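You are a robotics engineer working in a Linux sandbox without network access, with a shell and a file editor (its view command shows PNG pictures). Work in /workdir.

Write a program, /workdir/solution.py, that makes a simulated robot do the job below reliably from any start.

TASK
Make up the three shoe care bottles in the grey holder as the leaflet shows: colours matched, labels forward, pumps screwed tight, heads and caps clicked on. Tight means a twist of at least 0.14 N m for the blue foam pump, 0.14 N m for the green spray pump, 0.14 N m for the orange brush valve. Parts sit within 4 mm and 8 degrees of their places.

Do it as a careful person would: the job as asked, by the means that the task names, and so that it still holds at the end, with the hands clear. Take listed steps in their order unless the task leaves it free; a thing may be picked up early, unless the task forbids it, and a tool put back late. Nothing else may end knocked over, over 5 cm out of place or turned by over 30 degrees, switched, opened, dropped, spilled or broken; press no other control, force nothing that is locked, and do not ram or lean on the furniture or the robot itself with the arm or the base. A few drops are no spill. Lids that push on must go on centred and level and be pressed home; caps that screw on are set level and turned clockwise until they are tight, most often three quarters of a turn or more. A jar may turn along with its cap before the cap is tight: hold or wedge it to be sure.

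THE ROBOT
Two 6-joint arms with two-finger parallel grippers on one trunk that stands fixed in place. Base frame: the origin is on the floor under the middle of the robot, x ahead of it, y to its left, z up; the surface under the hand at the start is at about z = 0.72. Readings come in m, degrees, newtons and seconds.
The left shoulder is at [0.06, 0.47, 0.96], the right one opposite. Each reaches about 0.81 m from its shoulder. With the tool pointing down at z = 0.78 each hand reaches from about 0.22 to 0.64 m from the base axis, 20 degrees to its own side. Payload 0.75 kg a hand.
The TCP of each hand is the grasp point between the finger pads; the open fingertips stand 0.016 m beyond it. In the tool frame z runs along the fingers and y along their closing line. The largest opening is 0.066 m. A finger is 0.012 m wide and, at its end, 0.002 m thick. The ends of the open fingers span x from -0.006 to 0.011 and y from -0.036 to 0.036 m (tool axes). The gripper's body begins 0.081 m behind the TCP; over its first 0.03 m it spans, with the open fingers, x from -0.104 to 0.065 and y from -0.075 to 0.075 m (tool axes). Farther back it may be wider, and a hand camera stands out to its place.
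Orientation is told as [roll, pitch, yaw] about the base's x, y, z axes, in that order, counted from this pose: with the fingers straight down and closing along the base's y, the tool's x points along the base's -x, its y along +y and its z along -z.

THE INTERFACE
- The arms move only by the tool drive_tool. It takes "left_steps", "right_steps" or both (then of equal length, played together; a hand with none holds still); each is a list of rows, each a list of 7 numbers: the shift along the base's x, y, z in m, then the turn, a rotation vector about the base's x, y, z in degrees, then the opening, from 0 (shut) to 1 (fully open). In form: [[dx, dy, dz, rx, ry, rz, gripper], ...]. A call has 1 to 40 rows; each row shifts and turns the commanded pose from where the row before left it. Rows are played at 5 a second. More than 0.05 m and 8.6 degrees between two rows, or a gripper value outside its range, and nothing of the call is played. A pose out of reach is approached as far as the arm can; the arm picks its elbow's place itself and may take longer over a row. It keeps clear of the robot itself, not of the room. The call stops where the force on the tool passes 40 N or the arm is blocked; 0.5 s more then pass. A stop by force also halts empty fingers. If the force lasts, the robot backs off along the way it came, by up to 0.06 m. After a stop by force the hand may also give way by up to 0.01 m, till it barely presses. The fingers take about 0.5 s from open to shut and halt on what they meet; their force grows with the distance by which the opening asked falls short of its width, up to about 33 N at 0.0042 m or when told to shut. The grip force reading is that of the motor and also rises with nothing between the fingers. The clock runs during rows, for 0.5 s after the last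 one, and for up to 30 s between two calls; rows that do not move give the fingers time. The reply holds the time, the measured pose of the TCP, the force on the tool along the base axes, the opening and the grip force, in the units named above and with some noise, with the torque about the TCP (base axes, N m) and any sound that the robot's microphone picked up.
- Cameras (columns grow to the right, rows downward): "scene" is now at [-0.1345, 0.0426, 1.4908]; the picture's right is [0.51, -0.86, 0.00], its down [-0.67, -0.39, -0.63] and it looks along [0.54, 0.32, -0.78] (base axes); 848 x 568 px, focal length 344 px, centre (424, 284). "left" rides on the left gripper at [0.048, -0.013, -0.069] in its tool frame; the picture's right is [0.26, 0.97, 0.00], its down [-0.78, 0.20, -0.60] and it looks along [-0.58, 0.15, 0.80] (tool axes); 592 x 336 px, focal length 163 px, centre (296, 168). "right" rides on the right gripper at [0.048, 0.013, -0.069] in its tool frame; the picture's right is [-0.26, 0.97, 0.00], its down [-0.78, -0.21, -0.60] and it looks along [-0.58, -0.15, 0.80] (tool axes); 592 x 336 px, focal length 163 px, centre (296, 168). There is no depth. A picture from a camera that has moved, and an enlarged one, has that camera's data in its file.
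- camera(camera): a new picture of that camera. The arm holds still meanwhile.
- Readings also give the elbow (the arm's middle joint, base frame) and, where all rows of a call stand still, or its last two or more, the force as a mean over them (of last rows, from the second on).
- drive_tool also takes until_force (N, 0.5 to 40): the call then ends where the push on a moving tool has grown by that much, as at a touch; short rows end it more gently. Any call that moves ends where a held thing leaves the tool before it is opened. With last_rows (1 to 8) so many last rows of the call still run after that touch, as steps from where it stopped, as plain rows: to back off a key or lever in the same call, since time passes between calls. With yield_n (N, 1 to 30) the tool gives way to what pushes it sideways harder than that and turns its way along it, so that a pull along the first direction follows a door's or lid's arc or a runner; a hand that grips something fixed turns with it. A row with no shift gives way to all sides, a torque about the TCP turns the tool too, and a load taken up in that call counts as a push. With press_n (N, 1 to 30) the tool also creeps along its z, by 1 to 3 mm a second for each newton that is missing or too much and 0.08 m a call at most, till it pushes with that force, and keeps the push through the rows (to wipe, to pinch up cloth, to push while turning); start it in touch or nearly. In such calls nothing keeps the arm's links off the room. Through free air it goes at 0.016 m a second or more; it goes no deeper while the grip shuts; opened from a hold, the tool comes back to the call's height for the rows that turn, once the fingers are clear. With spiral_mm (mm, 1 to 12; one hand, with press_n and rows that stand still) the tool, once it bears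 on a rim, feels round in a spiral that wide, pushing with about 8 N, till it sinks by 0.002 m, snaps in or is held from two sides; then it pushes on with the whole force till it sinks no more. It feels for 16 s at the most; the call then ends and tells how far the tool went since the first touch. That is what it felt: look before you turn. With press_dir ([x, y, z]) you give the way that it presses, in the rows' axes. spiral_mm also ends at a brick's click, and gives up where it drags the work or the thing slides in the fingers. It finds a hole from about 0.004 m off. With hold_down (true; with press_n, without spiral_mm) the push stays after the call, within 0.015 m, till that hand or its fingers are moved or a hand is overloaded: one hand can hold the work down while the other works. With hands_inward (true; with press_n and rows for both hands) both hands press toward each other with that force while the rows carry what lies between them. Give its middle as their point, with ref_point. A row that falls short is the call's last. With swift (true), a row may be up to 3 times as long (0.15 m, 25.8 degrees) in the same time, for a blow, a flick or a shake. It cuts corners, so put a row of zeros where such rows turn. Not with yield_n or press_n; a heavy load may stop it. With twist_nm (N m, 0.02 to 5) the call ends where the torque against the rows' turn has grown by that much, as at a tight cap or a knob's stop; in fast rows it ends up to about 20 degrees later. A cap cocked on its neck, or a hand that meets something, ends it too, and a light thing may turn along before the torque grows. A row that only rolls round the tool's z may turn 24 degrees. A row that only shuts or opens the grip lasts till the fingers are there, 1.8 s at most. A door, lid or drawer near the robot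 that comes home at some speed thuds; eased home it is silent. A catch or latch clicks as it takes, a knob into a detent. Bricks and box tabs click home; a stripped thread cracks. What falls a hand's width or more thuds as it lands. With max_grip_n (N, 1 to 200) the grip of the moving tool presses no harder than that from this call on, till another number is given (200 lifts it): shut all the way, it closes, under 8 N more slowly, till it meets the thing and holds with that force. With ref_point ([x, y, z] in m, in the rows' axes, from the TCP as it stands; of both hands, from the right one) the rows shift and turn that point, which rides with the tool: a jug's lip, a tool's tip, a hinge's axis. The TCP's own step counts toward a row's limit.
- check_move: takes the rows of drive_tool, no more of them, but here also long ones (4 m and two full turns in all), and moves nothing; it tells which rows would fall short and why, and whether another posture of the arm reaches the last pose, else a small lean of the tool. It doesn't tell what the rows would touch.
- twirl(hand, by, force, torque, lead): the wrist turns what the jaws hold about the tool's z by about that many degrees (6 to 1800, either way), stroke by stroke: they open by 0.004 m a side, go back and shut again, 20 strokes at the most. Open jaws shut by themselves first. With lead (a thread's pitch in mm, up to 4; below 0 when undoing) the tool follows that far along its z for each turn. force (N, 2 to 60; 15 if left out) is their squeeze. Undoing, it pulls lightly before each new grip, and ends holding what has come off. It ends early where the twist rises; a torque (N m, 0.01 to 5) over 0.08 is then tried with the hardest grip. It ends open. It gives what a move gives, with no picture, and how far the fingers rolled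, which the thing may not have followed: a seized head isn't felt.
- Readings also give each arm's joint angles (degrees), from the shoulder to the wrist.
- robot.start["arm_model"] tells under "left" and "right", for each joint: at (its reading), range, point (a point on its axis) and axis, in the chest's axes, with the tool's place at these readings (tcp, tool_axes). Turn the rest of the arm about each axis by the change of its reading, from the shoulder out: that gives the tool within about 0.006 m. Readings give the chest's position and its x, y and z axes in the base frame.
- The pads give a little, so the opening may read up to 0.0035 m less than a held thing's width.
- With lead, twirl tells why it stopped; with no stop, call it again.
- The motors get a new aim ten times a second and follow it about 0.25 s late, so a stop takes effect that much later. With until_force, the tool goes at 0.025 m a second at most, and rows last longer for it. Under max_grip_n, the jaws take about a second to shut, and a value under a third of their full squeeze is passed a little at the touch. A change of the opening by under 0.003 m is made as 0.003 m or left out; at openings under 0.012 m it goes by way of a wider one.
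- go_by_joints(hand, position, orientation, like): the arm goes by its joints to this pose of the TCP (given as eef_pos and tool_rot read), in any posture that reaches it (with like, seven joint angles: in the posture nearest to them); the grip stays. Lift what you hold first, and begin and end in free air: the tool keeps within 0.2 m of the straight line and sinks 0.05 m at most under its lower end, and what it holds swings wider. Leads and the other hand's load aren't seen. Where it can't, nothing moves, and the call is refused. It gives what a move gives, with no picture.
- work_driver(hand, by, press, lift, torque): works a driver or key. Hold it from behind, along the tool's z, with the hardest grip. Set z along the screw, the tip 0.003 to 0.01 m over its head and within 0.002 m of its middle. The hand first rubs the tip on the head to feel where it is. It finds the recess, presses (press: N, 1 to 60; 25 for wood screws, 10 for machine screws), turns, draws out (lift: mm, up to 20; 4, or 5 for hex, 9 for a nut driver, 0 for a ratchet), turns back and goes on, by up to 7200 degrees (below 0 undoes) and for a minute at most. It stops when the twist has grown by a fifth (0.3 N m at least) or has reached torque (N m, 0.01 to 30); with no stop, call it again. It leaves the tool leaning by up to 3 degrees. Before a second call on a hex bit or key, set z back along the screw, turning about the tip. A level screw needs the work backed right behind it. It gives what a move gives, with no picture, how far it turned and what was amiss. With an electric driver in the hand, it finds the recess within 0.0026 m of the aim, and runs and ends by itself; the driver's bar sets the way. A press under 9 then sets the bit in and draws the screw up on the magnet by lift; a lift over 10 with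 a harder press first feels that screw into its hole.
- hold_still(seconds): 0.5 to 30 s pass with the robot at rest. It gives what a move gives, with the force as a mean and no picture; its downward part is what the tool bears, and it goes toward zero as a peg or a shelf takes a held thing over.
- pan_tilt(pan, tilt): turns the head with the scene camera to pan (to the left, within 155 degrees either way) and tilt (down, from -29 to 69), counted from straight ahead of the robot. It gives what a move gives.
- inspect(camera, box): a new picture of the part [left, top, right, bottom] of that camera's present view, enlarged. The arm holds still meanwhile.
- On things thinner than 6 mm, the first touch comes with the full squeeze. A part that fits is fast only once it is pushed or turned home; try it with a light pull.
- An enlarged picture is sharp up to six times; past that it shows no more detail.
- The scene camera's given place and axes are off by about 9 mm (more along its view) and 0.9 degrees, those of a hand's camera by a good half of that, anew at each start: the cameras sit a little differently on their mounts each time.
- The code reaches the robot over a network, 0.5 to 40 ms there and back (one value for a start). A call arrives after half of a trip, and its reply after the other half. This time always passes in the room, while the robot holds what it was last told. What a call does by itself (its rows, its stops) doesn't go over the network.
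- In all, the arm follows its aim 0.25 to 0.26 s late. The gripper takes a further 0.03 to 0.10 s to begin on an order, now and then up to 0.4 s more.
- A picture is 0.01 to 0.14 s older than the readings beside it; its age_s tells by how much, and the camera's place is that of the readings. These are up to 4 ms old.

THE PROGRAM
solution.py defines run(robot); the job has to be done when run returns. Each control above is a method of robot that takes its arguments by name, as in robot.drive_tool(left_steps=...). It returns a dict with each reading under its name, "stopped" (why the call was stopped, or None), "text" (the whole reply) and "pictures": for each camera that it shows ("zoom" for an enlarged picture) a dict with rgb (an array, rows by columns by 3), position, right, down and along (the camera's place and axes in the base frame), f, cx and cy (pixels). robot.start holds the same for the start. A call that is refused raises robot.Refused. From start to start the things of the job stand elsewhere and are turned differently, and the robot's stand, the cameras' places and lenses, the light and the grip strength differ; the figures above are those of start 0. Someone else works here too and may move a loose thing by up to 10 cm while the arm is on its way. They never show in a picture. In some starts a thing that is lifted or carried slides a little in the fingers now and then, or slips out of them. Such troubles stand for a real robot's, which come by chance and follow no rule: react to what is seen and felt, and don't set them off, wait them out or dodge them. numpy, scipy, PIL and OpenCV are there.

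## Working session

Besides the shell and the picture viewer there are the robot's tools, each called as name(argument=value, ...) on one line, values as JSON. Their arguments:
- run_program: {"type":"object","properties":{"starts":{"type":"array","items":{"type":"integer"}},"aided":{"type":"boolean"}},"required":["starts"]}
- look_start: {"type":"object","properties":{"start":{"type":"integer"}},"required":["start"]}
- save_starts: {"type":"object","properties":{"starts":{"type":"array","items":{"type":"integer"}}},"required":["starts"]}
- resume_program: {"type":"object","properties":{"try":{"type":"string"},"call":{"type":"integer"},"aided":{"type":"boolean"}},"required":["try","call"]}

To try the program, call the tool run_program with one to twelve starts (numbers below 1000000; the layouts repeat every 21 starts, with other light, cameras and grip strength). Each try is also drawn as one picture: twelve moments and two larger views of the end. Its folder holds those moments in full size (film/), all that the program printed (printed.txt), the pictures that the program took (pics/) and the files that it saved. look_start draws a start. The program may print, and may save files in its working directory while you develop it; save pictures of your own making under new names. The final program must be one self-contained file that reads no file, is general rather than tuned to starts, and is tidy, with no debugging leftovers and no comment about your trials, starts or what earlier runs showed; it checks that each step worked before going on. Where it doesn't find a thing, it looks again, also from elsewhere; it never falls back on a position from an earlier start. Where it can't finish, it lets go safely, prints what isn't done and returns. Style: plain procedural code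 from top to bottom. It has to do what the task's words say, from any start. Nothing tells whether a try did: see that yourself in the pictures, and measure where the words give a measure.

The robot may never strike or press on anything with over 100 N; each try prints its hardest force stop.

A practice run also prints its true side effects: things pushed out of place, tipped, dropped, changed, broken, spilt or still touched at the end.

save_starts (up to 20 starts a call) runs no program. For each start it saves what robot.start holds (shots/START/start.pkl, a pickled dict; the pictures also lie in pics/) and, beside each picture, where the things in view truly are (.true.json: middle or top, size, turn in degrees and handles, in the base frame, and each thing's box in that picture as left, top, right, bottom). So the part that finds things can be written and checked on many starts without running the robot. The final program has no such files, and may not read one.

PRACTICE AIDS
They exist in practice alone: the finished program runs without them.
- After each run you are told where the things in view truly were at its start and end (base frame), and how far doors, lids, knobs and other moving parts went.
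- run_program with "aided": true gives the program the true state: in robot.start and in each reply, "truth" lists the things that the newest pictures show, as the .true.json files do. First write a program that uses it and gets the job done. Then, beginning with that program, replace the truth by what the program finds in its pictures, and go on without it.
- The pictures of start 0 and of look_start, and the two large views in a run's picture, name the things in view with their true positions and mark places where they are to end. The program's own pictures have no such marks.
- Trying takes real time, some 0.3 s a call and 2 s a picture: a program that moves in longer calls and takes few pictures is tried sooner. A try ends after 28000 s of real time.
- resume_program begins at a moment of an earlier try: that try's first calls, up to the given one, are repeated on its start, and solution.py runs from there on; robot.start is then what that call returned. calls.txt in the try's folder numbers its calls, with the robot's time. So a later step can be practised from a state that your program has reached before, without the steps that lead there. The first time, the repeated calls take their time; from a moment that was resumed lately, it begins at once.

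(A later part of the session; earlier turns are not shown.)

```bash
cd /workdir && cat src/a_base.py src/b_shapes.py src/d_arms.py
```

```text
"""Makes up the three shoe care bottles in the grey holder, in the leaflet's order."""
import itertools

import cv2
import numpy as np
from scipy.spatial import ConvexHull
from scipy.spatial.transform import Rotation

MM = 0.001
DEG = np.pi / 180
UP = np.array([0.0, 0.0, 1.0])
TABLE_Z = 0.72
COLOURS = ("blue", "green", "orange")
KINDS = ("bottle", "pump", "head", "cap")


class Record:
    """A plain set of named fields."""

    def __init__(self, **fields):
        vars(self).update(fields)


class Trouble(Exception):
    """A step did not work."""


# ---------------------------------------------------------------- poses

def unit(v):
    return v / np.maximum(np.linalg.norm(v, axis=-1, keepdims=True), 1e-12)


def turn(vector):
    """Rotation matrix of a rotation vector."""
    return cv2.Rodrigues(np.asarray(vector, float))[0]


def turn_vector(matrix):
    return Rotation.from_matrix(matrix).as_rotvec()


def about(axis, angles):
    """Rotation matrices about the x (0), y (1) or z (2) axis."""
    angles = np.asarray(angles, float)
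    i, j = (axis + 1) % 3, (axis + 2) % 3
    matrix = np.zeros(angles.shape + (3, 3))
    matrix[..., axis, axis] = 1
    matrix[..., i, i] = matrix[..., j, j] = np.cos(angles)
    matrix[..., j, i] = np.sin(angles)
    matrix[..., i, j] = -np.sin(angles)
    return matrix


def frame(position=(0, 0, 0), axes=np.eye(3)):
    """A pose, or a stack of poses, as 4 x 4 matrices."""
    position, axes = np.asarray(position, float), np.asarray(axes, float)
    pose = np.zeros(np.broadcast_shapes(position.shape[:-1], axes.shape[:-2]) + (4, 4))
    pose[..., :3, :3], pose[..., :3, 3], pose[..., 3, 3] = axes, position, 1
    return pose


def inverse(pose):
    axes = np.swapaxes(pose[..., :3, :3], -1, -2)
    return frame(-(axes @ pose[..., :3, 3:])[..., 0], axes)


def carry(pose, points):
    """Points given in a pose's own axes, in the axes in which the pose is given."""
    points = np.asarray(points, float)
    if points.ndim == 1:
        return pose[..., :3, :3] @ points + pose[..., :3, 3]
    return points @ np.swapaxes(pose[..., :3, :3], -1, -2) + pose[..., None, :3, 3]


def motion(twist, pivot):
    """The motion that turns about the pivot by twist[3:] and shifts it by twist[:3]."""
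    axes = turn(twist[3:])
    return frame(pivot + twist[:3] - axes @ pivot, axes)


def twist_between(start, end):
    return np.r_[end[:3, 3] - start[:3, 3], turn_vector(end[:3, :3] @ start[:3, :3].T)]


def shifted(pose, shift):
    return frame(pose[..., :3, 3] + shift, pose[..., :3, :3])


def angle_between(a, b):
    return np.arccos(np.clip(np.sum(unit(a) * unit(b), axis=-1), -1, 1))


def swing(a, b):
    """The least rotation that takes direction a to direction b."""
    return turn(unit(np.cross(a, b) + [1e-9, 0, 0]) * angle_between(a, b))


def heading(direction):
    return np.arctan2(direction[..., 1], direction[..., 0])


def wrap(angle):
    return (angle + np.pi) % (2 * np.pi) - np.pi


# ---------------------------------------------------------------- shapes
# A shape is a few convex solids and flat marks. Its tone tells how each shows in a picture.
# Sizes are in mm; z runs up a part's axis, and labels face -x.

def ring(z, radius, count=40):
    angles = np.arange(count) * 2 * np.pi / count
    return np.c_[radius * np.cos(angles), radius * np.sin(angles), np.full(count, z)]


def solid(points, tone=None, coarse=None):
    points = np.asarray(points, float) * MM
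    hull = ConvexHull(points if coarse is None else np.asarray(coarse, float) * MM)
    middle = (points.max(0) + points.min(0)) / 2
    return Record(points=points, tone=tone, planes=np.unique(hull.equations.round(6), axis=0),
                  middle=middle, radius=np.linalg.norm(points - middle, axis=1).max())


def drum(z0, z1, radius, tone=None, bevel=0.4, radius0=None):
    """A cylinder or cone round the z axis, with its upper rim bevelled."""
    radius0 = radius0 or radius
    rings = [ring(z0, radius0), ring(z1 - bevel, radius), ring(z1, radius - bevel)]
    return solid(np.vstack(rings), tone, np.vstack([ring(z0, radius0, 16), ring(z1, radius, 16)]))


def block(low, high, tone=None):
    corners = np.array(list(itertools.product(*zip(low, high))), float)
    edges = [corners + (corners[::-1] - corners) * (np.arange(3) == axis) * part
             for axis in range(3) for part in (0, 0.2, 0.4)]
    return solid(np.vstack(edges), tone, corners)


def rounded_square(z, half, rounding, count=24):
    points = ring(z, rounding, count) @ about(2, np.pi / count)
    return points + np.sign(points) * (half - rounding, half - rounding, 0)


def mark(points, normal, tone):
    return Record(points=np.asarray(points, float) * MM, normal=np.array(normal, float), tone=tone)


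def panel(x, y0, y1, z0, z1, tone):
    return mark([(x, y0, z0), (x, y1, z0), (x, y1, z1), (x, y0, z1)], (-1, 0, 0), tone)


def square_mark(x, y, half_x, half_y, z, tone):
    return mark([(x + a * half_x, y + b * half_y, z) for a, b in ((1, 1), (1, -1), (-1, -1), (-1, 1))], UP, tone)


def shape_of(kind, colour=None):
    """The solids and marks of a thing. A pump's origin is in the mouth of its collar, the others' at their foot."""
    if kind == "bottle":
        rings = [rounded_square(z, half, 4.7) for z, half in ((0, 19.4), (1.5, 20.9), (85.6, 20.9), (87, 19.5))]
        coarse = [rounded_square(z, 21, 4, 8) for z in (0, 87)]
        return ([solid(np.vstack(rings), colour, np.vstack(coarse)), drum(87, 101.7, 11.7, colour, 1.0)],
                [mark(ring(101.7, 9.5), UP, "dark")])
    if kind == "pump":
        valve = np.vstack([ring(2, 6.4), ring(-14.3, 6.4), ring(-20.2, 3.0)])
        return [drum(0, 18.1, 17.6, colour, 0.8), drum(16, 26, 14, colour, 0.8), drum(24, 39.8, 3, "white"),
                solid(valve, "white", valve[::4]), drum(-64, -18, 2.2, "white")], []
    if kind == "head":
        bristles = [drum(12.5, 22, 9)] if colour == "orange" else []
        return [drum(0, 12.5 if bristles else 17.9, 10.3, colour, 1.5)] + bristles, [mark(ring(0, 3.4), -UP, "dark")]
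    if kind == "cap":
        return [drum(0, 40, 17.2, colour, 1.5)], [mark(ring(0, 14.8), -UP, "dark")]
    if kind == "holder":
        labels = [panel(-35.8, y - 31.3, y + 31.3, 10, 30.8, name) for name, y in zip(COLOURS, (75, 0, -75))]
        pockets = [square_mark(0, y, 21.65, 21.65, 37.5, "dark") for y in (75, 0, -75)]
        return [block((-35.8, -114.8, 0), (36, 114.8, 39), "dark"), block((-12, -135, 0), (12, 135, 7))], labels + pockets
    holes = [mark(ring(74, 7.3) + (x, 0, 0), UP, "dark") for x in (-68, 0, 68)]
    return ([block((-100, -22, 0), (100, 22, 74.8)), block((-100, -30, 0), (100, 30, 3))],
            holes + [square_mark(0, 0, 100, 22, 74.8, "light")])


def thing(kind, colour=None, pose=None, solids=None):
    solids, marks = shape_of(kind, colour) if solids is None else (solids, [])
    return Record(kind=kind, colour=colour, name=f"{colour} {kind}" if colour else kind,
                  solids=solids, marks=marks, pose=pose, fitted=False)


def corners(centre, half):
    return centre + np.array(list(itertools.product((-1, 1), repeat=3))) * half


def swollen(points, margin, tone=None):
    points = np.vstack([corners(point, margin) for point in np.asarray(points, float)])
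    return solid(points[ConvexHull(points).vertices], tone)


def finger_shape(width, margin=0.0):
    """Both fingers in the tool's axes: the tapered ends, which can be fitted, and the rest."""
    sections = [(16.5, -1.75, 8.2, 1.5), (-19.5, -14.7, 15, 18.1), (-33, -20.5, 21, 24.5), (-45, -26, 28, 27), (-70, -20, 20, 27)]
    solids = []
    for side in (-1, 1):
        points = [(x, side * (width / MM / 2 + y), z) for z, low, high, outer in sections
                  for x in (low, high) for y in (0.1 * (16 - z), outer)]
        solids += [swollen(points[:8], margin, None if margin else "dark"), swollen(points[4:], margin)]
    return solids


def hand_shape(side, width, margin=0.0):
    """The fingers, their rail, the motor, the two cameras and the wrist, in the tool's axes."""
    rail = np.vstack([corners((0, 0, -83), (20, 76, 13)), corners((0, 0, -93), (30, 35, 4))])
    motor = np.vstack([corners((-13, 0, -113), (26, 23, 18)), corners((-32, 0, -90), (7, 15, 8))])
    far_camera = [(x, y, z) for x, z in ((-103, -94), (-111, -117), (-74, -134), (-39, -130), (-39, -112)) for y in (-22, 22)]
    near_camera = np.vstack([corners((53.5, -14.5 * side, -79.5), half) for half in ((11, 9, 4), (5, 10, 11))]
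                            + [corners((22, -10 * side, -83), (2, 5, 4))])
    wrist = np.vstack([ring(z, radius, 8) for z, radius in ((-131, 25), (-180, 39), (-235, 39))])
    return finger_shape(width, margin) + [swollen(points, margin) for points in (rail, motor, far_camera, near_camera, wrist)]


# ---------------------------------------------------------------- the arms
# Joint angles are waist, shoulder, elbow, forearm roll, wrist pitch and wrist roll. "Read" poses
# are those that the motors report; "true" ones have the calibration applied.

UPPER_ARM, FOREARM, HAND_LENGTH, ELBOW_BEND = np.hypot(0.3, 0.06), 0.3, 0.2, np.arctan2(0.06, 0.3)
WRIST_TO_TOOL = np.array([[0, 0, 1.0], [0, 1, 0], [-1, 0, 0]])
JOINT_LOW = np.array([-110, -90, 36, -160, 14, -165]) * DEG
JOINT_HIGH = np.array([110, 66, 165, 160, 120, 165]) * DEG
STIFFNESS = np.array([43, 265, 227, 10, 37, 10.0])
SAG = np.array([0, 0.177, 0.17, 0.72, 0.47, 0]) * DEG
FRICTION = np.array([0.24, 0.15, 0.33, 0.083, 0.11, 0.22]) * DEG
LOAD_FRICTION = np.array([0, 0.085, 0, 0.08, 0, 0]) * DEG
JERK = np.array([0.08, 0.12, 0.17, 0.13, 0.2, 0.15]) * DEG
FULL_OPENING = 0.066
THIN = 5 * MM
FELL_SHORT = "the arm fell short"

# The calibration: joint zeros, joint flex per N m, the arm's base, the camera's mount, a local rest.
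ZEROS, FLEX, BASE, MOUNT, LOCAL = (slice(k, k + 6) for k in range(0, 30, 6))
BASE_PIVOT = np.array([0.45, 0, TABLE_Z])
CALIBRATION_SIGMA = np.r_[np.full(6, 2.0 * DEG), np.array([0, 0.15, 0.6, 0.6, 0.8, 0]) * DEG,
                          np.array([14, 14, 3]) * MM, np.array([0.15, 0.15, 1.2]) * DEG,
                          np.full(3, 6 * MM), np.full(3, 0.45 * DEG), np.full(3, 1.0 * MM), np.full(3, 0.25 * DEG)]


def read_tool(reply, name):
    roll, pitch, yaw = np.array(reply[name + "_tool_rot"]) * DEG
    return frame(reply[name + "_eef_pos"], about(2, yaw) @ about(1, pitch) @ about(0, roll) @ np.diag([-1.0, 1, -1]))


def make_arm(start, name, side):
    lens = lens_of(start["pictures"][name])
    arm = Record(name=name, side=side, shoulder=np.array([0.06, 0.47 * side, 0.96]), lens=lens,
                 mount=inverse(read_tool(start, name)) @ lens.pose, looked_from=np.zeros(6),
                 state=np.zeros(30), spread=np.diag(CALIBRATION_SIGMA ** 2 + 1e-14),
                 opening=FULL_OPENING, load=None, in_hand=None, grip_width=0.0)
    arm.q = joints_for(arm, read_tool(start, name))
    lose_aim(arm)
    return arm


def other_arm(cell, arm):
    return cell.arms[arm is cell.arms[0]]


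def links(arm, q):
    """The tool's read pose, with each joint's place and axis, at joint angles q."""
    waist = about(2, q[..., 0])
    elbow = arm.shoulder + (waist @ about(1, q[..., 1] + ELBOW_BEND))[..., 2] * UPPER_ARM
    forearm = waist @ about(1, q[..., 1] + q[..., 2] - np.pi / 2)
    wrist = elbow + forearm[..., 0] * FOREARM
    rolled = forearm @ about(0, q[..., 3])
    hand = rolled @ about(1, q[..., 4])
    shoulder = arm.shoulder + 0 * elbow
    return Record(tool=frame(wrist + hand[..., 0] * HAND_LENGTH, hand @ about(0, q[..., 5]) @ WRIST_TO_TOOL),
                  places=np.stack([shoulder, shoulder, elbow, wrist, wrist, wrist], -2),
                  axes=np.stack([waist[..., 2], waist[..., 1], waist[..., 1], forearm[..., 0], rolled[..., 1], hand[..., 0]], -2))


def joints_for(arm, tool):
    """The joint angles that give a read pose; the elbow is straight where that is out of reach."""
    wrist = tool[..., :3, 3] - tool[..., :3, 2] * HAND_LENGTH - arm.shoulder
    cosine = (np.sum(wrist ** 2, -1) - UPPER_ARM ** 2 - FOREARM ** 2) / (2 * UPPER_ARM * FOREARM)
    bend = np.arccos(np.clip(cosine, -1, 1))
    lean = (np.arctan2(np.hypot(wrist[..., 0], wrist[..., 1]), wrist[..., 2])
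            - np.arctan2(FOREARM * np.sin(bend), UPPER_ARM + FOREARM * np.cos(bend)))
    forearm = about(2, heading(wrist)) @ about(1, lean + bend - np.pi / 2)
    rest = np.swapaxes(forearm, -1, -2) @ tool[..., :3, :3] @ WRIST_TO_TOOL.T
    return np.stack([heading(wrist), lean - ELBOW_BEND, bend + ELBOW_BEND,
                     np.arctan2(rest[..., 1, 0], -rest[..., 2, 0]), np.arccos(np.clip(rest[..., 0, 0], -1, 1)),
                     np.arctan2(rest[..., 0, 1], rest[..., 0, 2])], -1)


def joint_room(q):
    return np.minimum(q - JOINT_LOW, JOINT_HIGH - q).min(-1)


def joint_loads(chain, point, force):
    """The torques on the joints from a force at a point of the hand."""
    return np.sum(np.cross(point[..., None, :] - chain.places, np.asarray(force)[..., None, :]) * chain.axes, -1)


def weight_loads(arm, q):
    chain = links(arm, q)
    shoulder, elbow, wrist = (chain.places[..., k, :] for k in (0, 2, 3))
    loads = joint_loads(chain, carry(chain.tool, (-0.012, 0, -0.115)), -7.4 * UP)
    loads += joint_loads(chain, (elbow + wrist) / 2, -7.4 * UP) * (np.arange(6) < 3)
    loads += joint_loads(chain, (shoulder + elbow) / 2, -7.8 * UP) * (np.arange(6) < 2)
    if arm.load is not None and arm.load.kind == "bottle":
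        loads += joint_loads(chain, chain.tool[..., :3, 3], -1.2 * UP)
    return loads


def true_tool(arm, q, state=None):
    state = arm.state if state is None else state
    tool = links(arm, q + state[ZEROS] + state[FLEX] * weight_loads(arm, q)).tool
    tool = motion(state[BASE], BASE_PIVOT) @ tool
    return frame(tool[..., :3, 3] + state[LOCAL][:3], turn(state[LOCAL][3:]) @ tool[..., :3, :3])


def true_mount(arm, state=None):
    return motion((arm.state if state is None else state)[MOUNT], arm.mount[:3, 3]) @ arm.mount


def joints_to_reach(arm, tool):
    """The joint readings at which the tool truly has these poses."""
    tool = frame(tool[..., :3, 3] - arm.state[LOCAL][:3], turn(-arm.state[LOCAL][3:]) @ tool[..., :3, :3])
    q = joints_for(arm, inverse(motion(arm.state[BASE], BASE_PIVOT)) @ tool) - arm.state[ZEROS]
    return q - arm.state[FLEX] * weight_loads(arm, q - arm.state[FLEX] * weight_loads(arm, q))


def tool_pose(position, towards=0.0, lean=0.0, roll=0.0):
    """The tool pointing down, leant out towards a heading and rolled about its own axis."""
    return frame(position, about(2, towards) @ about(1, -np.asarray(lean)) @ np.diag([-1.0, 1, -1]) @ about(2, roll))


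def take_readings(cell, reply):
    for arm in cell.arms:
        arm.q = joints_for(arm, read_tool(reply, arm.name))
        arm.width = reply[arm.name + "_width"]
        arm.force, arm.torque = np.array(reply[arm.name + "_ft_force"]), np.array(reply[arm.name + "_wrist_torque"])
        place_hand(arm)
    cell.reply = reply
    cell.snapped |= "snap" in str(reply.get("heard"))


def place_hand(arm):
    arm.tool = true_tool(arm, arm.q)
    if arm.load is not None:
        arm.load.pose = arm.tool @ arm.in_hand


def dead_band(arm, q):
    """The aim that would hold the joints at q without friction, and how far friction lets it stray."""
    loads = weight_loads(arm, q)
    return q - SAG * loads, FRICTION + LOAD_FRICTION * np.abs(loads)


def play(cell, arm, aims, openings=None, **options):
    """Sends joint aims to the arm as rows. Returns why it was stopped, if it was."""
    poses = links(arm, np.vstack([arm.aim, aims])).tool
    openings = np.broadcast_to(arm.opening if openings is None else openings, len(aims))
    rows, reached = [], []
    for start, end, aim, opening in zip(poses, poses[1:], aims, openings):
        twist = twist_between(start, end)
        count = int(max(np.linalg.norm(twist[:3]) / 0.048, np.linalg.norm(twist[3:]) / (8.4 * DEG))) + 1
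        rows += [[*map(float, np.r_[twist[:3], twist[3:] / DEG] / count), float(np.clip(opening / FULL_OPENING, 0, 1))]] * count
        reached += [aim] * count
    arm.aim, arm.opening = aims[-1], openings[-1]
    for first in range(0, len(rows), 40):
        take_readings(cell, cell.robot.drive_tool(**{arm.name + "_steps": rows[first:first + 40]}, **options))
        trace(cell, arm, "play", len(rows), options)  #DBG
        astray = np.abs(arm.q - reached[first:first + 40][-1])[:3].max() > 9 * DEG
        stopped = cell.reply["stopped"] or (FELL_SHORT if astray or "out of reach" in cell.reply["text"] else None)
        if stopped:
            lose_aim(arm)
        check_loads(cell)
        if stopped:
            return stopped
    return None


def check_loads(cell):
    for arm in cell.arms:
        if arm.load is not None and arm.grip_width > THIN and arm.width < 0.3 * arm.grip_width:
            part, arm.load = arm.load, None
            part.pose, cell.upset = None, True
            raise Trouble(f"the {part.name} slipped out of the fingers")


def lose_aim(arm):
    """At the start and after a stop, the aim is only known to be near the arm."""
    arm.aim, arm.aim_spread = dead_band(arm, arm.q)[0], likely(3, 0.6)


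def led_aims(arm, path):
    """Aims that take the joints along a path, leading each by its friction; and the last lead."""
    behind, ways = arm.q, []
    for q in path:
        behind = np.clip(behind, q - 0.03 * DEG, q + 0.03 * DEG)
        ways.append((q - behind) / (0.03 * DEG))
    middle, band = dead_band(arm, path)
    return middle + band * ways, (band * ways)[-1]


def follow(cell, arm, path, free=True, **options):
    """Takes the joints along a path, and then the aim to the middle of the friction's band, where they do not creep.

    In free air, the joints that moved tell by where they stop where the aim truly is.
    """
    start, path = arm.q, np.atleast_2d(path)
    aims, lead = led_aims(arm, path)
    stopped = play(cell, arm, np.vstack([aims, aims[-1], aims[-1], aims[-1] - lead]), **options)
    log('      err', ((arm.q - path[-1]) / DEG).round(2), 'way', np.sign(lead), tw(twist_between(links(arm, path[-1]).tool, links(arm, arm.q).tool))[:3])  #DBG
    arm.aim_spread = arm.aim_spread + likely(0.2, 0.02)
    band = dead_band(arm, path[-1])[1]
    ways = np.where(np.abs(path - start).max(0) > 2 * DEG, np.trunc(1.01 * lead / band), np.trunc((arm.q - start) / (0.2 * DEG)).clip(-1, 1))
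    if free and not stopped and ways.any():
        correct_aim(arm, arm.q + ways * band - lead - path[-1], ways != 0)
    return stopped


def correct_aim(arm, misses, telling):
    """Takes the misses of some joints into the aim, whose error is a shift along the base's axes and a turn about the tool's."""
    chain = links(arm, arm.q)
    rates = np.linalg.inv(np.c_[np.cross(chain.axes, chain.tool[:3, 3] - chain.places), chain.axes @ chain.tool[:3, :3]].T)
    seen, misses, noise = rates[telling], misses[telling], np.diag(JERK[telling] ** 2)
    expected = seen @ arm.aim_spread @ seen.T
    oddness = misses @ np.linalg.solve(expected + noise, misses) / len(misses)
    gain = arm.aim_spread @ seen.T @ np.linalg.inv(expected + noise * max(1, oddness / 2))
    arm.aim, arm.aim_spread = arm.aim + rates @ gain @ misses, arm.aim_spread - gain @ seen @ arm.aim_spread


def eased(count):
    """Fractions of a way that start and end slowly."""
    rate = np.minimum(np.minimum(np.arange(1, count + 1), 0.8 * np.arange(count, 0, -1) - 0.4), 3)
    return np.cumsum(rate) / rate.sum()


def line(start, end, step=0.01):
    """Poses along the straight way between two poses, about a step apart."""
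    twist = twist_between(start, end)
    count = int(max(np.linalg.norm(twist[:3]) / step, np.linalg.norm(twist[3:]) / (5 * DEG))) + 2
    return np.array([motion(twist * part, start[:3, 3]) @ start for part in eased(count)])


def settle(cell, arm, goal, point, within, height_weight=0.7, tries=10):
    """Corrects the tool till a point that rides with it is about where the goal puts it. Returns whether it is.

    Each joint moves in small jerks, so a correction uses only those that it needs.
    """
    weights = np.array([1, 1, height_weight, 0.02, 0.02, 0.02])
    for tried in itertools.count():
        chain, place = links(arm, arm.q), carry(arm.tool, point)
        miss = np.r_[carry(goal, point) - place, twist_between(arm.tool, goal)[3:]] * weights
        there = np.linalg.norm(miss) < within * (1 + 0.12 * tried)
        if there or tried == tries:
            log("    settled", there, tried, round(np.linalg.norm(miss) / MM, 1))  #DBG
            return there
        rates = (np.c_[np.cross(chain.axes, carry(chain.tool, point) - chain.places), chain.axes] * weights).T
        options = []
        for used in list(itertools.product((0, 1), repeat=6))[1:]:
            step = np.linalg.solve((rates * used).T @ (rates * used) + 1e-4 * np.eye(6), (rates * used).T @ miss)
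            options.append((np.sum((miss - rates @ step) ** 2) + 0.5 * np.sum((rates * JERK * used) ** 2) + 2e-3 * step @ step, step))
        if follow(cell, arm, arm.q + min(options, key=lambda option: option[0])[1]):
            return False


def move_straight(cell, arm, goal, step=0.01, **options):
    return follow(cell, arm, joints_to_reach(arm, line(arm.tool, goal, step)), **options)


def set_opening(cell, arm, opening, **options):
    play(cell, arm, np.tile(arm.aim, (4, 1)), opening, **options)
```

```bash
cd /workdir && cat debug.py && grep -n -B6 -A3 "at grip" runs/028_start24/log.txt | head -40 | cut -c1-260
```

```text
import pickle, time as _time
np.set_printoptions(precision=2, suppress=True, linewidth=170, formatter={'float': lambda v: '%g' % round(v, 2)})
_LOG = []
def log(*a):
    if not _LOG: _LOG.append(open('log.txt', 'w', buffering=1))
    print(*a, file=_LOG[0])
def tw(t): return np.r_[t[:3] / MM, t[3:] / DEG].round(1)
KNOWN = ('time:', 'chest ', 'head pan') + tuple(a + '_' + b for a in ('left', 'right') for b in ('eef_pos', 'tool_rot', 'ft_force', 'wrist_torque', 'width', 'grasp_force', 'joint angles', 'elbow', 'mean force')) + ('left joints allow', 'right joints allow')
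def trace(cell, arm, what, n, options):
    r = cell.reply
    extra = [l for l in r['text'].splitlines() if not l.startswith(KNOWN + ('stopped in', 'stops so far')) and l.strip()]
    log(f"  #{cell.robot.n} {r['time']:6.1f} {arm.name[0]} {n:2d}", (arm.tool[:3, 3] / MM).round(1), 'w%.1f' % (arm.width / MM), 'g', r[arm.name + '_grasp_force'], 'F', arm.force, 'T', arm.torque, options or '', r['stopped'] or '', *extra)
class Spy:
    def __init__(self, robot, n=0): self.robot, self.n, self.start, self.Refused, self.moves = robot, n, robot.start, robot.Refused, []
    def __getattr__(self, name):
        def call(**k):
            r = getattr(self.robot, name)(**k); self.n += 1
            if name == 'drive_tool':
                with open('moves.pkl', 'ab') as f: pickle.dump((self.n, k, {a: b for a, b in r.items() if a not in ('truth', 'pictures')}), f)
            return r
        return call
import sys, types
_m = types.ModuleType('recmod'); _m.Record = Record; Record.__module__ = 'recmod'; sys.modules['recmod'] = _m
def checkpoint(cell, name=''):
    spy = cell.robot; cell.robot = None
    pickle.dump(cell, open(f'cp{spy.n}.pkl', 'wb')); cell.robot = spy; log('CHECKPOINT', spy.n, name)
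def restore(robot, run, n):
    cell = pickle.load(open(f'/workdir/runs/{run}/cp{n}.pkl', 'rb')); cell.robot = Spy(robot, n); return cell
def overlay(view, bodies, others=[], k=1, reach=1.5):
    im = cv2.resize(view.rgb, None, fx=k, fy=k, interpolation=cv2.INTER_CUBIC)[..., ::-1].copy()
    e = edge_residuals(view, bodies, others, reach)
    for p, m, s in zip(e.pixels, e.miss, e.scale):
        col = (255, 0, 255) if np.isnan(m) else (0, 255, 255) if abs(m) < max(1.25, .8 * s) else (0, 0, 255)
        x, y = np.round((p + .5) * k - .5).astype(int); im[max(y, 0):y + 2, max(x, 0):x + 2] = col
    return im
def grid(ims, cols, path='/workdir/v/a.png'):
    h = max(i.shape[0] for i in ims); w = max(i.shape[1] for i in ims); o = []
    for i in ims:
        c = np.zeros((h, w, 3), 'uint8'); c[:i.shape[0], :i.shape[1]] = i; o.append(c)
    while len(o) % cols: o.append(np.zeros_like(o[0]))
    cv2.imwrite(path, np.vstack([np.hstack(o[i:i + cols]) for i in range(0, len(o), cols)]))
def short(b): return (b.colour[0] if b.colour else '') + b.kind[0].upper() + ('o' if b.kind == 'holder' else '')
def note_fit(cell, views, shown, result, hands, head, movers):
    cell.fits = getattr(cell, 'fits', 0) + 1
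    big = [f"{short(m.members[0])}{tw(m.twist)}" for m in movers if np.abs(tw(m.twist)).max() > 0.7]
    log(f"FIT {cell.fits}", *[f"{a.name[0]}{tw(h.twist)}" for a, h in hands.items()], 's%s' % tw(head.twist) if head.members else '', ' '.join(f"{short(b)}:{int(a)}/{int(n)}" for b, a, n in zip(shown, result.agreed, result.expected) if n > 0), 'V', *['%s%d/%d' % (v.arm.name[0] if v.arm else 's', *v.tally) for v in views], *big)
    if getattr(cell, 'draw', True): grid([overlay(v, shown) for v in views], 2 if len(views) < 5 else 3, f'fit{cell.fits:03d}.jpg')
def note_guess(cell, part, own, result, k):
    log('  guess', part.name, 'view', k, (core(part) / MM).round(0), part.pose[:3, 2], 'own %.2f' % own.share[0], 'all %d/%d' % (result.agreed[0], result.expected[0]))
def true_things(cell):
    truth = cell.robot.camera(camera='scene').get('truth') or []; out = {}
    for t in truth:
        n = t['name']; c = [k for k in COLOURS if k in n]
        kind = 'bottle' if 'bottle' in n else 'cap' if 'cap' in n else 'head' if ('head' in n or 'button' in n) else 'pump' if ('pump' in n or 'valve' in n) else None
        if c and kind and 'size' in t and not (kind == 'bottle' and t['size'][2] > 0.11): out[c[0] + ' ' + kind] = t
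        if n == 'yellow tray': out['H'] = np.array([t['centre'][0] + .063, t['centre'][1] - .375, .72])
    return out
def compare(cell, tag='', only=None):
    if 'truth' not in cell.robot.start: return {}
    T = true_things(cell)
    if 'H' in T: cell.H = T['H']
    if not hasattr(cell, 'H'): return T
    out = []
    for p in only or cell.parts:
        t = T.get(p.name)
        if t and p.pose is not None:
            h = hull_points(p); mid = carry(inverse(cell.holder.pose) @ p.pose, (h.max(0) + h.min(0)) / 2)
            e = f"{short(p)}{((mid - (np.array(t['centre']) - cell.H)) / MM).round(1)}"
            if p.kind == 'bottle': e += 'y%.0f' % (wrap(heading((inverse(cell.holder.pose) @ p.pose)[:3, 0]) - (t['yaw'] + 90) * DEG) / DEG)
            if only: e += f" true{((np.array(t['centre']) - cell.H) / MM).round(1)} yaw{t['yaw']} tilt{t['tilt']} mine tilt%.1f" % (np.arccos(p.pose[2, 2]) / DEG)
            out.append(e)
    log('TRUTH', tag, *out); return T
def snap(cell, name, arm=None, points=None):
    v = take_view(cell, arm, points); cv2.imwrite(name + '.jpg', v.rgb[..., ::-1]); return v
def note_end(part, view, points, normal, sign, slant, bodies):
    if slant < 0.15: return
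    R = part.solids[0].points[:, 0].max(); g = np.linspace(-1.3, 1.3, 64) * R
    P = points[0] + g[:, None, None] * part.pose[:3, 0] + g[None, :, None] * part.pose[:3, 1]; px = project(view, P)[0].astype(np.float32)
    if not in_picture(view, px[32, 32]): return
    patch = cv2.remap(view.rgb, px[..., 0], px[..., 1], cv2.INTER_LINEAR)
    with open('ends.pkl', 'ab') as f: pickle.dump(dict(name=part.name, sign=sign, slant=slant, scale=view.f * MM / np.linalg.norm(view.pose[:3, 3] - points[0]), clear=clear_sight(view, points, bodies).mean(), patch=patch, cam=view.arm.name if view.arm else 'scene', axis=part.pose[:3, 2].copy(), share=getattr(part, 'share', 0)), f)
69-  #35   95.3 l  4 [315.7 75.1 834.9] w63.0 g 0.1 F [-0.4 -1 0.6] T [-0.03 0.03 0.02]  
70-      err [-0 -0.02 -0.08 -0.08 -0.16 0.1] way [0 0 0 1 0 0] [0.1 -1.1 0.4]
71-    settled True 2 1.0
72-  #36   98.2 l 12 [332 82 788.1] w63.0 g 0.1 F [-0.4 -0.3 -0.9] T [-0.03 0.02 -0.01]  
73-      err [0.02 0.08 -0.07 0.05 0.1 -0.16] way [1 1 1 1 -1 -1] [0.3 0.2 -0.3]
74-    settled True 0 0.4
75:at grip [0.3 0.2 -0.3 0.1 -0 0.2]
76-  #37   99.7 l  4 [331.9 81.8 788.2] w41.5 g 31.8 F [0 -1.1 0.1] T [0.02 -0.03 -0.01] {'max_grip_n': 200} 
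77-  #38  102.2 l  9 [331.9 81.2 827.3] w41.5 g 31.6 F [0.9 -0.5 -1.8] T [-0.03 -0.01 0.01]  
78-      err [0.04 0.13 -0.05 -0.16 -0.19 0.18] way [-1 -1 -1 -1 1 1] [-0 -0.6 -1]
--
136-      err [-0.15 -0.34 0.16 -0.02 -0.03 -0.06] way [1 1 1 1 -1 -1] [1.3 -1 2.6]
137-  #80  190.7 r  4 [526.1 -168.3 751.4] w9.5 g 0.0 F [0.2 0.7 0.1] T [-0.02 0.05 -0.01]  
138-      err [-0.02 -0.23 0.01 0.03 0.07 -0.03] way [0 1 0 1 0 0] [0.5 0.3 2.2]
139-  #81  192.1 r  4 [525.3 -168.5 749.5] w9.5 g 0.1 F [-1.6 -1.8 -0.7] T [-0.01 -0.08 -0.02]  
140-      err [0.01 0 -0.12 0.03 0.31 -0.02] way [0 1 0 0 -1 0] [-0.5 -0.1 0.7]
141-    settled True 2 0.7
142:at grip [-0.4 -0.3 0.6 0.3 0.4 -0.2]
143-  #82  193.6 r  4 [526.5 -167.8 750.1] w3.0 g 31.8 F [2.6 1.9 0.6] T [-0.02 0.06 0.01] {'max_grip_n': 200} 
144-  #83  196.0 r  9 [527 -167.1 790.6] w3.0 g 32.3 F [-2.3 -2.2 0.1] T [0.01 -0.01 0.05]  
145-      err [-0 0.4 -0.88 0.07 0.63 -0.13] way [1 -1 -1 -1 1 1] [0.5 0.6 0.5]
--
189-      err [0.11 -0.04 0.06 0.08 -0.12 -0.1] way [-1 0 0 -1 0 0] [0.3 1.2 -0.3]
190-  #119  261.3 l  4 [490.3 197.7 801.8] w63.0 g 0.0 F [-0.3 1.3 -0.2] T [-0.02 0 0.03]  
191-      err [0.16 -0.01 -0.02 0.28 0 -0.05] way [-1 0 0 -1 0 0] [0.5 1.3 -0.2]
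192-  #120  262.6 l  4 [489.9 196.8 801.5] w63.0 g 0.1 F [-1 0.2 0.6] T [0.01 -0.03 0]  
193-      err [0.05 0.05 -0.13 0.54 -0 -0.35] way [-1 0 0 -1 0 0] [0.1 0.3 -0.4]
194-    settled True 3 0.6
195:at grip [0.1 0.3 -0.6 0 0.4 0.3]
196-  #121  264.1 l  4 [491.7 196.9 802.1] w41.5 g 32.4 F [0.7 -0.3 0] T [-0.02 0.03 -0.04] {'max_grip_n': 200} 
197-  #122  266.5 l  9 [491.6 197 840.4] w41.5 g 31.8 F [-0.2 0.4 -1.4] T [0.03 -0.01 -0.01]  
198-      err [-0.01 0.22 0.06 -0.45 -0.06 0.71] way [-1 -1 1 1 1 -1] [-0.1 0.1 -1.7]
--
252-    settled True 0 0.9
253-  #163  340.8 l 12 [398.1 168 787.3] w62.5 g 0.2 F [0.6 -0.3 -0.2] T [-0.02 -0.02 -0.01]  
254-      err [0.04 0.13 -0.06 0.06 0.21 -0.11] way [-1 1 1 1 -1 -1] [-0.2 0.8 -0.8]
255-  #164  342.1 l  4 [398 167.5 788.5] w62.5 g 0.1 F [-0.5 0.4 0.2] T [-0.01 -0.02 0.01]  
256-      err [-0.02 0.12 -0.28 0.07 0.5 0.06] way [0 -1 0 -1 0 0] [-0.1 0.2 0.2]
257-    settled True 1 0.7
258:at grip [-0.3 0.4 0.5 0.3 0.4 0.1]
```

```bash
cd /workdir && cat src/c_vision.py | sed -n 1,290p
```

```text
# ---------------------------------------------------------------- pictures and fitting

TONES = COLOURS + ("dark", "light", "white")
LEAST_STEP = np.array([0.07, 0.07, 0.07, 0.10, 0.08, 0.08])


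def tone_maps(rgb):
    """For each tone, how strongly each pixel shows it, with the colour cast taken out."""
    image = cv2.GaussianBlur(rgb.astype(np.float32) / 255, (0, 0), 0.7)
    sample = image[::4, ::4].reshape(-1, 3)
    top, low = sample.max(1), sample.min(1)
    greys = sample[(top > 0.25) & (top < 0.97) & (top - low < 0.25 * top)]
    if len(greys) > 200:
        cast = np.median(greys / greys.mean(1, keepdims=True), axis=0) / (1.025, 1.01, 0.965)
        image = image / cast.astype(np.float32)
    red, green, blue = cv2.split(image)
    top = cv2.GaussianBlur(np.maximum(np.maximum(red, green), blue), (0, 0), 5) + 0.06
    least = np.minimum(np.minimum(red, green), blue)
    light = (red + green + blue) / 3 / top
    maps = [np.minimum(blue - green, 0.67 * (blue - red)) / top,
            np.minimum(green - red, green - blue) / top,
            np.minimum(red - green, 2 * (green - blue) + 0.3 * (red - green)) / top]
    return [np.maximum(m, 0) for m in maps] + [-light, light, least / top]


def lens_of(picture):
    """A picture's camera, with its pose as read: x to the right, y down, z along the view."""
    u, _, vt = np.linalg.svd(np.c_[picture["right"], picture["down"], picture["along"]])
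    return Record(pose=frame(picture["position"], u @ vt), f=picture["f"], screens=[],
                  centre=np.array([picture["cx"], picture["cy"]]) - 0.5, size=np.array(np.shape(picture["rgb"])[1::-1]))


def make_view(picture):
    view = lens_of(picture)
    view.maps = tone_maps(np.asarray(picture["rgb"]))
    view.brightness = np.max(picture["rgb"], axis=2)
    view.rgb = np.asarray(picture["rgb"])  #DBG
    return view


def project(view, points):
    local = carry(inverse(view.pose), points)
    depth = local[..., 2]
    return view.centre + view.f * local[..., :2] / np.maximum(depth, 1e-3)[..., None], depth


def rays(view, pixels):
    """Directions through the pixels, one unit long along the view."""
    flat = (np.asarray(pixels, float) - view.centre) / view.f
    return np.concatenate([flat, np.ones(flat.shape[:-1] + (1,))], -1) @ view.pose[:3, :3].T


def on_level(view, pixels, z):
    ray = rays(view, pixels)
    return view.pose[:3, 3] + ray * ((z - view.pose[2, 3]) / np.minimum(ray[..., 2], -1e-6))[..., None]


def in_picture(view, pixels, border=2):
    return np.all((pixels >= border) & (pixels < view.size - border), axis=-1)


def read_map(image, pixels):
    flat = pixels.reshape(-1, 2).astype(np.float32)
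    padded = np.zeros((-(-len(flat) // 1024) * 1024 or 1024, 2), np.float32)
    padded[:len(flat)] = flat
    values = cv2.remap(image, padded.reshape(-1, 1024, 2), None, cv2.INTER_LINEAR, borderMode=cv2.BORDER_REPLICATE)
    return values.ravel()[:len(flat)].reshape(pixels.shape[:-1])


def ray_depths(origin, directions, body, piece):
    """Where each ray enters a solid; infinity if it misses."""
    into = inverse(body.pose)
    start, local = carry(into, origin), directions @ into[:3, :3].T
    depths = np.full(len(local), np.inf)
    offset = piece.middle - start
    near = np.flatnonzero(np.sum(np.cross(unit(local), offset) ** 2, axis=1) < piece.radius ** 2)
    if len(near):
        rate = local[near] @ piece.planes[:, :3].T
        cross = -(piece.planes[:, :3] @ start + piece.planes[:, 3]) / np.where(rate == 0, 1e-12, rate)
        enter = np.where(rate < 0, cross, -np.inf).max(1)
        leave = np.where(rate >= 0, cross, np.inf).min(1)
        hit = (enter < leave) & (leave > 0)
        depths[near[hit]] = enter[hit]
    return depths


def outline(view, points, count):
    """Samples round the outline of a convex set of points: places, pixels, outward normals."""
    pixels, depth = project(view, points)
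    keep = depth > 0.012
    points, pixels, depth = points[keep], pixels[keep], depth[keep]
    if len(points) < 3 or np.any(pixels.max(0) < 0) or np.any(pixels.min(0) > view.size):
        return None
    a = cv2.convexHull(pixels.astype(np.float32), returnPoints=False).ravel()
    b = np.roll(a, -1)
    sides = pixels[b] - pixels[a]
    lengths = np.linalg.norm(sides, axis=1) + 1e-9
    ends = np.cumsum(lengths)
    step = np.clip(ends[-1] / count, 2.0, 12.0)
    along = np.arange(step / 2, ends[-1], step)
    k = np.searchsorted(ends, along)
    part = 1 - (ends[k] - along) / lengths[k]
    a, b = a[k], b[k]
    share = part * depth[a] / (part * depth[a] + (1 - part) * depth[b])
    places = points[a] + share[:, None] * (points[b] - points[a])
    normals = sides[k][:, ::-1] * (1, -1) / lengths[k, None]
    spots = pixels[a] + part[:, None] * sides[k]
    keep = in_picture(view, spots, 4)
    return (places[keep], spots[keep], normals[keep]) if keep.any() else None


def visible_edges(view, bodies, others):
    """The bodies' edges that should show in the view, given everything that can hide them."""
    eye = view.pose[:3, 3]
    found, pieces = [], []
    for index, body in enumerate(bodies):
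        facing = [m for m in body.marks
                  if unit(carry(inverse(body.pose), eye) - m.points.mean(0)) @ m.normal > 0.2]
        for piece in [s for s in body.solids if s.tone] + facing:
            samples = outline(view, carry(body.pose, piece.points), 70)
            if samples is not None:
                tags = (index, TONES.index(piece.tone), len(pieces), hasattr(piece, "normal"))
                found.append(np.c_[samples[0], samples[1], samples[2], np.tile(tags, (len(samples[0]), 1))])
                pieces.append(piece)
    table = np.vstack(found) if found else np.zeros((0, 11))
    owner, tone, source, flat = table[:, 7:].T.astype(int)
    pixels, normals = table[:, 3:5], table[:, 5:7]
    depth = np.tile(project(view, table[:, :3])[1], 2)
    probes = rays(view, np.vstack([pixels + 2.5 * normals, pixels - 1.5 * normals]))
    hidden = np.zeros(len(probes), bool)
    behind, behind_tone = np.full(len(probes), np.inf), np.full(len(probes), -1)
    numbers = {piece: k for k, piece in enumerate(pieces)}
    for body in bodies + [b for b in others + view.screens if b not in bodies]:
        own_mark = np.tile((flat == 1) & np.array([b is body for b in bodies], bool)[owner], 2)
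        for piece in body.solids:
            hits = ray_depths(eye, probes, body, piece)
            hits[(np.tile(source, 2) == numbers.get(piece, -1)) | own_mark] = np.inf
            hidden |= hits < depth - 0.3 * MM
            nearer = hits < behind
            behind[nearer], behind_tone[nearer] = hits[nearer], TONES.index(piece.tone) if piece.tone else -1
    count = len(table)
    keep = ~hidden[:count] & ~hidden[count:] & (behind_tone[:count] != tone)
    visible_edges.pieces = [pieces[k] for k in source[keep]]  #DBG
    return Record(places=table[keep, :3], normals=normals[keep], owner=owner[keep], tone=tone[keep])


def edge_steps(view, tone, inner, outer):
    """How well the pairs of pixels look like the two sides of an edge of each tone, from 0 up."""
    steps = np.zeros(inner.shape[:-1], np.float32)
    for k in np.unique(tone):
        inside, outside = read_map(view.maps[k], inner[tone == k]), read_map(view.maps[k], outer[tone == k])
        step = (inside - outside) / LEAST_STEP[k]
        steps[tone == k] = step * (outside < 0.8 * inside) if k < len(COLOURS) else step
    return np.maximum(steps, 0)


def match_edges(view, pixels, normals, tone, reach):
    """For each expected edge, how far along its normal the picture shows it (nan: not at all)."""
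    reach = np.maximum(reach, 2.5)[:, None]
    offsets = np.linspace(-1, 1, 33) * reach
    gap = np.maximum(1.25, reach / 10)
    line = pixels[:, None] + offsets[..., None] * normals[:, None]
    across, along = (gap * normals)[:, None], (normals[:, ::-1] * (1, -1))[:, None]
    steps = sum(edge_steps(view, tone, line - across + s * along, line + across + s * along) for s in (-0.7, 0.7)) / 2
    before, here, after = steps[:, :-2], steps[:, 1:-1], steps[:, 2:]
    peaks = (here >= before) & (here > after) & (here > 0.5) & in_picture(view, line[:, 1:-1])
    merit = peaks * np.minimum(here, 3) ** 0.7 * np.exp(-(offsets[:, 1:-1] / reach) ** 2)
    rows, best = np.arange(len(pixels)), merit.argmax(1)
    a, b, c = before[rows, best], here[rows, best], after[rows, best]
    found = offsets[rows, best + 1] + (a - c) / np.minimum(a - 2 * b + c, -1e-6) * reach[:, 0] / 32
    return np.where(merit[rows, best] > 0, found, np.nan)


def likely(shift_mm, turn_deg, axes=np.eye(3)):
    """The covariance of a motion, from how far along and about each axis it is likely to go."""
    both = np.kron(np.eye(2), axes)
    sigma = np.r_[np.broadcast_to(shift_mm, 3) * MM, np.broadcast_to(turn_deg, 3) * DEG] + 1e-6
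    return both * sigma ** 2 @ both.T


def mover(members, pivot, spread):
    """Views or bodies that may move as one."""
    return Record(members=members, pivot=np.array(pivot, float), twist=np.zeros(6), spread=spread)


def edge_residuals(view, bodies, others, reach_mm):
    edges = visible_edges(view, bodies, others)
    edges.pixels, edges.depth = project(view, edges.places)
    edges.scale = view.f * MM / np.maximum(edges.depth, 0.05)
    edges.miss = match_edges(view, edges.pixels, edges.normals, edges.tone, reach_mm * edges.scale)
    return edges


def fit(views, bodies, others, movers, reaches):
    """Moves the movers till the bodies' edges lie on those in the views.

    Each mover is left with its twist and the covariance that remains. Returns, per body, how many
    edge samples should show and how many do.
    """
    starts = {member: member.pose for mv in movers for member in mv.members}
    prior = np.zeros((6 * len(movers),) * 2)
    for k, mv in enumerate(movers):
        prior[6 * k:6 * k + 6, 6 * k:6 * k + 6] = np.linalg.inv(mv.spread)
    twist, normal = np.ravel([mv.twist for mv in movers]), prior

    def apply_twists():
        for member, pose in starts.items():
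            member.pose = pose
        for k, mv in enumerate(movers):
            mv.twist = twist[6 * k:6 * k + 6]
            for member in mv.members:
                member.pose = motion(mv.twist, mv.pivot) @ member.pose

    apply_twists()
    for reach in reaches:
        rows, misses, noise, gate = [], [], [], []
        for view in views:
            edges = edge_residuals(view, bodies, others, reach)
            seen = ~np.isnan(edges.miss)
            flat = np.sum(edges.normals * (edges.pixels - view.centre), axis=1) / view.f
            pull = np.c_[edges.normals, -flat] @ view.pose[:3, :3].T * (view.f / edges.depth)[:, None]
            jacobian = np.zeros((len(pull), len(prior)))
            for k, mv in enumerate(movers):
                moves = np.array([body in mv.members for body in bodies], float)[edges.owner]
                moves -= view in mv.members
                lever = edges.places - mv.pivot - mv.twist[:3]
                jacobian[:, 6 * k:6 * k + 6] = np.c_[pull, np.cross(lever, pull)] * moves[:, None]
            rows.append(jacobian[seen])
            misses.append(edges.miss[seen])
            noise.append((np.hypot(1.0, 0.5 * edges.scale) * np.where(edges.tone < 3, 1, 1.6))[seen])
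            gate.append(np.maximum(0.7, 0.3 * reach * edges.scale)[seen])
        rows, misses, noise, gate = map(np.concatenate, (rows, misses, noise, gate))
        step = np.zeros(len(prior))
        for widen in (3, 2, 1.4, 1, 1):
            weight = 1 / (1 + ((misses - rows @ step) / (gate * widen)) ** 2) ** 2 / np.maximum(noise, gate) ** 2
            normal = prior + rows.T * weight @ rows
            step = np.linalg.solve(normal, rows.T * weight @ misses - prior @ twist)
        twist += step
        apply_twists()
    expected, agreed = np.zeros(len(bodies)), np.zeros(len(bodies))
    for view in views:
        edges = edge_residuals(view, bodies, others, 1.5)
        good = np.abs(np.nan_to_num(edges.miss, nan=99)) < np.maximum(1.25, 0.8 * edges.scale)
        view.tally = (good.sum(), len(good))  #DBG
        expected += np.bincount(edges.owner, minlength=len(bodies))
        agreed += np.bincount(edges.owner[good], minlength=len(bodies))
    for k, mv in enumerate(movers):
        mv.remains = np.linalg.inv(normal)[6 * k:6 * k + 6, 6 * k:6 * k + 6]
    return Record(expected=expected, agreed=agreed, share=agreed / np.maximum(expected, 1))


def motion_scores(view, edges, motions, blur):
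    """Scores each of the motions by how well the moved edges lie on the picture's, within a blur in pixels."""
    if not len(edges.places):
        return np.zeros(len(motions))
    pick = slice(None, None, len(edges.places) // 250 + 1)
    pixels = project(view, carry(motions, edges.places[pick]))[0].swapaxes(0, 1)
    across = blur * edges.normals[pick, None]
    steps = edge_steps(view, edges.tone[pick], pixels - across, pixels + across)
    return np.mean(np.minimum(steps, np.where(edges.tone[pick] < 3, 3, 2)[:, None]) * in_picture(view, pixels), axis=0)


def search(views, bodies, others, spread, pivot, reach_mm):
    """The motion, within a spread, that best lays the bodies on the pictures."""
    draws, twist = np.random.default_rng(0).normal(size=(2000, 6)) @ np.linalg.cholesky(spread).T, np.zeros(6)
    sights = [(view, visible_edges(view, bodies, others)) for view in views]
    for scale, share in ((1.3, 1), (0.45, 0.7), (0.15, 0.4)):
        twists, scores = twist + scale * draws, np.zeros(len(draws))
        axes = Rotation.from_rotvec(twists[:, 3:]).as_matrix()
        motions = frame(pivot + twists[:, :3] - axes @ pivot, axes)
        for view, edges in sights:
            if len(edges.places):
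                blur = share * reach_mm * MM * view.f / np.median(project(view, edges.places)[1])
                scores += len(edges.places) * motion_scores(view, edges, motions, max(blur, 1.5))
        twist = twists[scores.argmax()] if scores.any() else twist
    return twist


def clear_sight(view, points, bodies):
    """Which of the points the camera sees, with none of the bodies in the way."""
    pixels, depth = project(view, points)
    seen = in_picture(view, pixels, 4) & (depth > 0.03)
    eye = view.pose[:3, 3]
    for body in bodies + view.screens:
        for piece in body.solids:
            seen[seen] = ray_depths(eye, points[seen] - eye, body, piece) > 0.995
    return seen
```

```bash
cd /workdir && cat ed.py && grep -n "slipped" -A14 runs/028_start27/log.txt | cut -c1-240 | head -60; grep -n "blue head" runs/028_start27/log.txt | cut -c1-200 | tail -30
```

```text
def sub(path, old, new, count=1):
    path='/workdir/'+path; s=open(path).read(); assert old in s, (path, old[:60]); open(path,'w').write(s.replace(old,new,count))
def between(path, a, b, new):
    path='/workdir/'+path; s=open(path).read(); i=s.index(a); j=s.index(b,i) if b else len(s); open(path,'w').write(s[:i]+new+s[j:])
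1445:TROUBLE the blue head slipped out of the fingers
1446-  #946 1720.4 r 29 [268.2 -501.5 1032.2] w0.0 g 19.3 F [0.6 -0.4 -0.1] T [-0.04 -0.02 -0.05]   heard: thud
1447-      err [0.09 0.32 0.05 0.05 0.04 -0.01] way [-1 1 1 1 -1 -1] [0.1 0.5 -1.5]
1448-FIT 165 s[0.1 0 0.1 -0 0 -0] Ho:662/773 R:311/311 bB:51/51 gB:35/35 oB:38/39 bP:108/108 gP:18/18 oP:19/19 gH:39/39 oH:14/14 bC:90/90 gC:140/140 oC:70/70
1449-front label blue bottle 37.0 24.0
1450-front label green bottle 38.0 31.0
1451-front label orange bottle 40.0 35.0
1452-  #953 1731.2 l 50 [465.2 108.6 1023.4] w65.8 g 0.0 F [-2.5 3 -1.2] T [0.01 0.01 0]  
1453-  #954 1733.8 l 50 [490.7 75.4 908.3] w65.8 g 0.0 F [-2.1 2 -1.3] T [-0.02 -0.07 0.01]  
1454-      err [-0.16 -0.18 0.33 0.09 0.14 -0.05] way [-1 1 -1 1 -1 -1] [-2 0.1 -0.1]
1455-FIT 166 l[0.1 0.4 -0.3 -0.1 0 0.1]  Ho:105/111 R:14/14 bB:95/95 gB:68/68 oB:25/25 bP:45/62 gP:16/26 oP:24/29 gH:3/3 oH:10/10 bC:89/99 oC:86/86
1456-ENDS blue head 1.0 [0 -0 1]
1457-CHECKPOINT 956 stock
1458-  #957 1740.7 l 28 [491 117.7 929.7] w40.7 g 0.0 F [1.8 -1.3 -0.4] T [0.02 0.06 -0.07]  
1459-      err [-0.02 0 0.08 -0.18 -0.4 0.5] way [1 -1 1 -1 -1 -1] [0.4 -1.2 -0]
1420:PLAN blue head right cost 2.2 final  w 20.6 lean 50 50 t 1679.9
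1445:TROUBLE the blue head slipped out of the fingers
1456:ENDS blue head 1.0 [0 -0 1]
1465:  refit blue head -137 0.02 [0 0 0 0 0 0] -62 0.20 [-6.5 2.4 -9.6 1.8 2.6 0] -1 0.94 [-0.4 -4.9 -23.5 -0.9 -9.4 -0.1]
1467:TROUBLE there is less room round the blue head than it seemed
1485:ENDS blue head 0.0 [-0.16 0.02 0.99]
1487:PINCH blue head 2.5 2.3
1488:PLAN blue head left cost 5.8 relay pinch w 20.6 lean 78 15 t 1775.8
1510:TROUBLE the fingers missed the blue head
1528:ENDS blue head 0.0 [-0.15 0.01 0.99]
1530:PINCH blue head 2.0 2.3
1531:PLAN blue head left cost 5.7 relay pinch w 20.6 lean 71 21 t 1839.5
1555:TROUBLE the fingers missed the blue head
1573:ENDS blue head 0.0 [-0.15 0.01 0.99]
1575:PINCH blue head 2.0 2.0
1576:PLAN blue head left cost 3.3 relay pinch w 20.6 lean 8 5 t 1905.4
1602:TROUBLE the fingers missed the blue head
1620:ENDS blue head 0.0 [-0.15 0.01 0.99]
1622:PINCH blue head 1.8 1.9
1623:PLAN blue head left cost 5.7 relay pinch w 20.6 lean 83 18 t 1966.3
1645:TROUBLE the fingers missed the blue head
1663:ENDS blue head 0.0 [-0.15 0.01 0.99]
1665:PINCH blue head 2.1 2.0
1666:PLAN blue head left cost 3.4 relay pinch w 20.6 lean 30 2 t 2029.1
1695:TROUBLE the fingers missed the blue head
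1713:ENDS blue head 0.0 [-0.15 0.01 0.99]
1715:PINCH blue head 2.0 2.0
1716:PLAN blue head left cost 3.4 relay pinch w 20.6 lean 11 7 t 2097.2
1742:TROUBLE the fingers missed the blue head
1747:END ['blue head', 'blue cap', 'green cap', 'orange cap'] 2146.4
```

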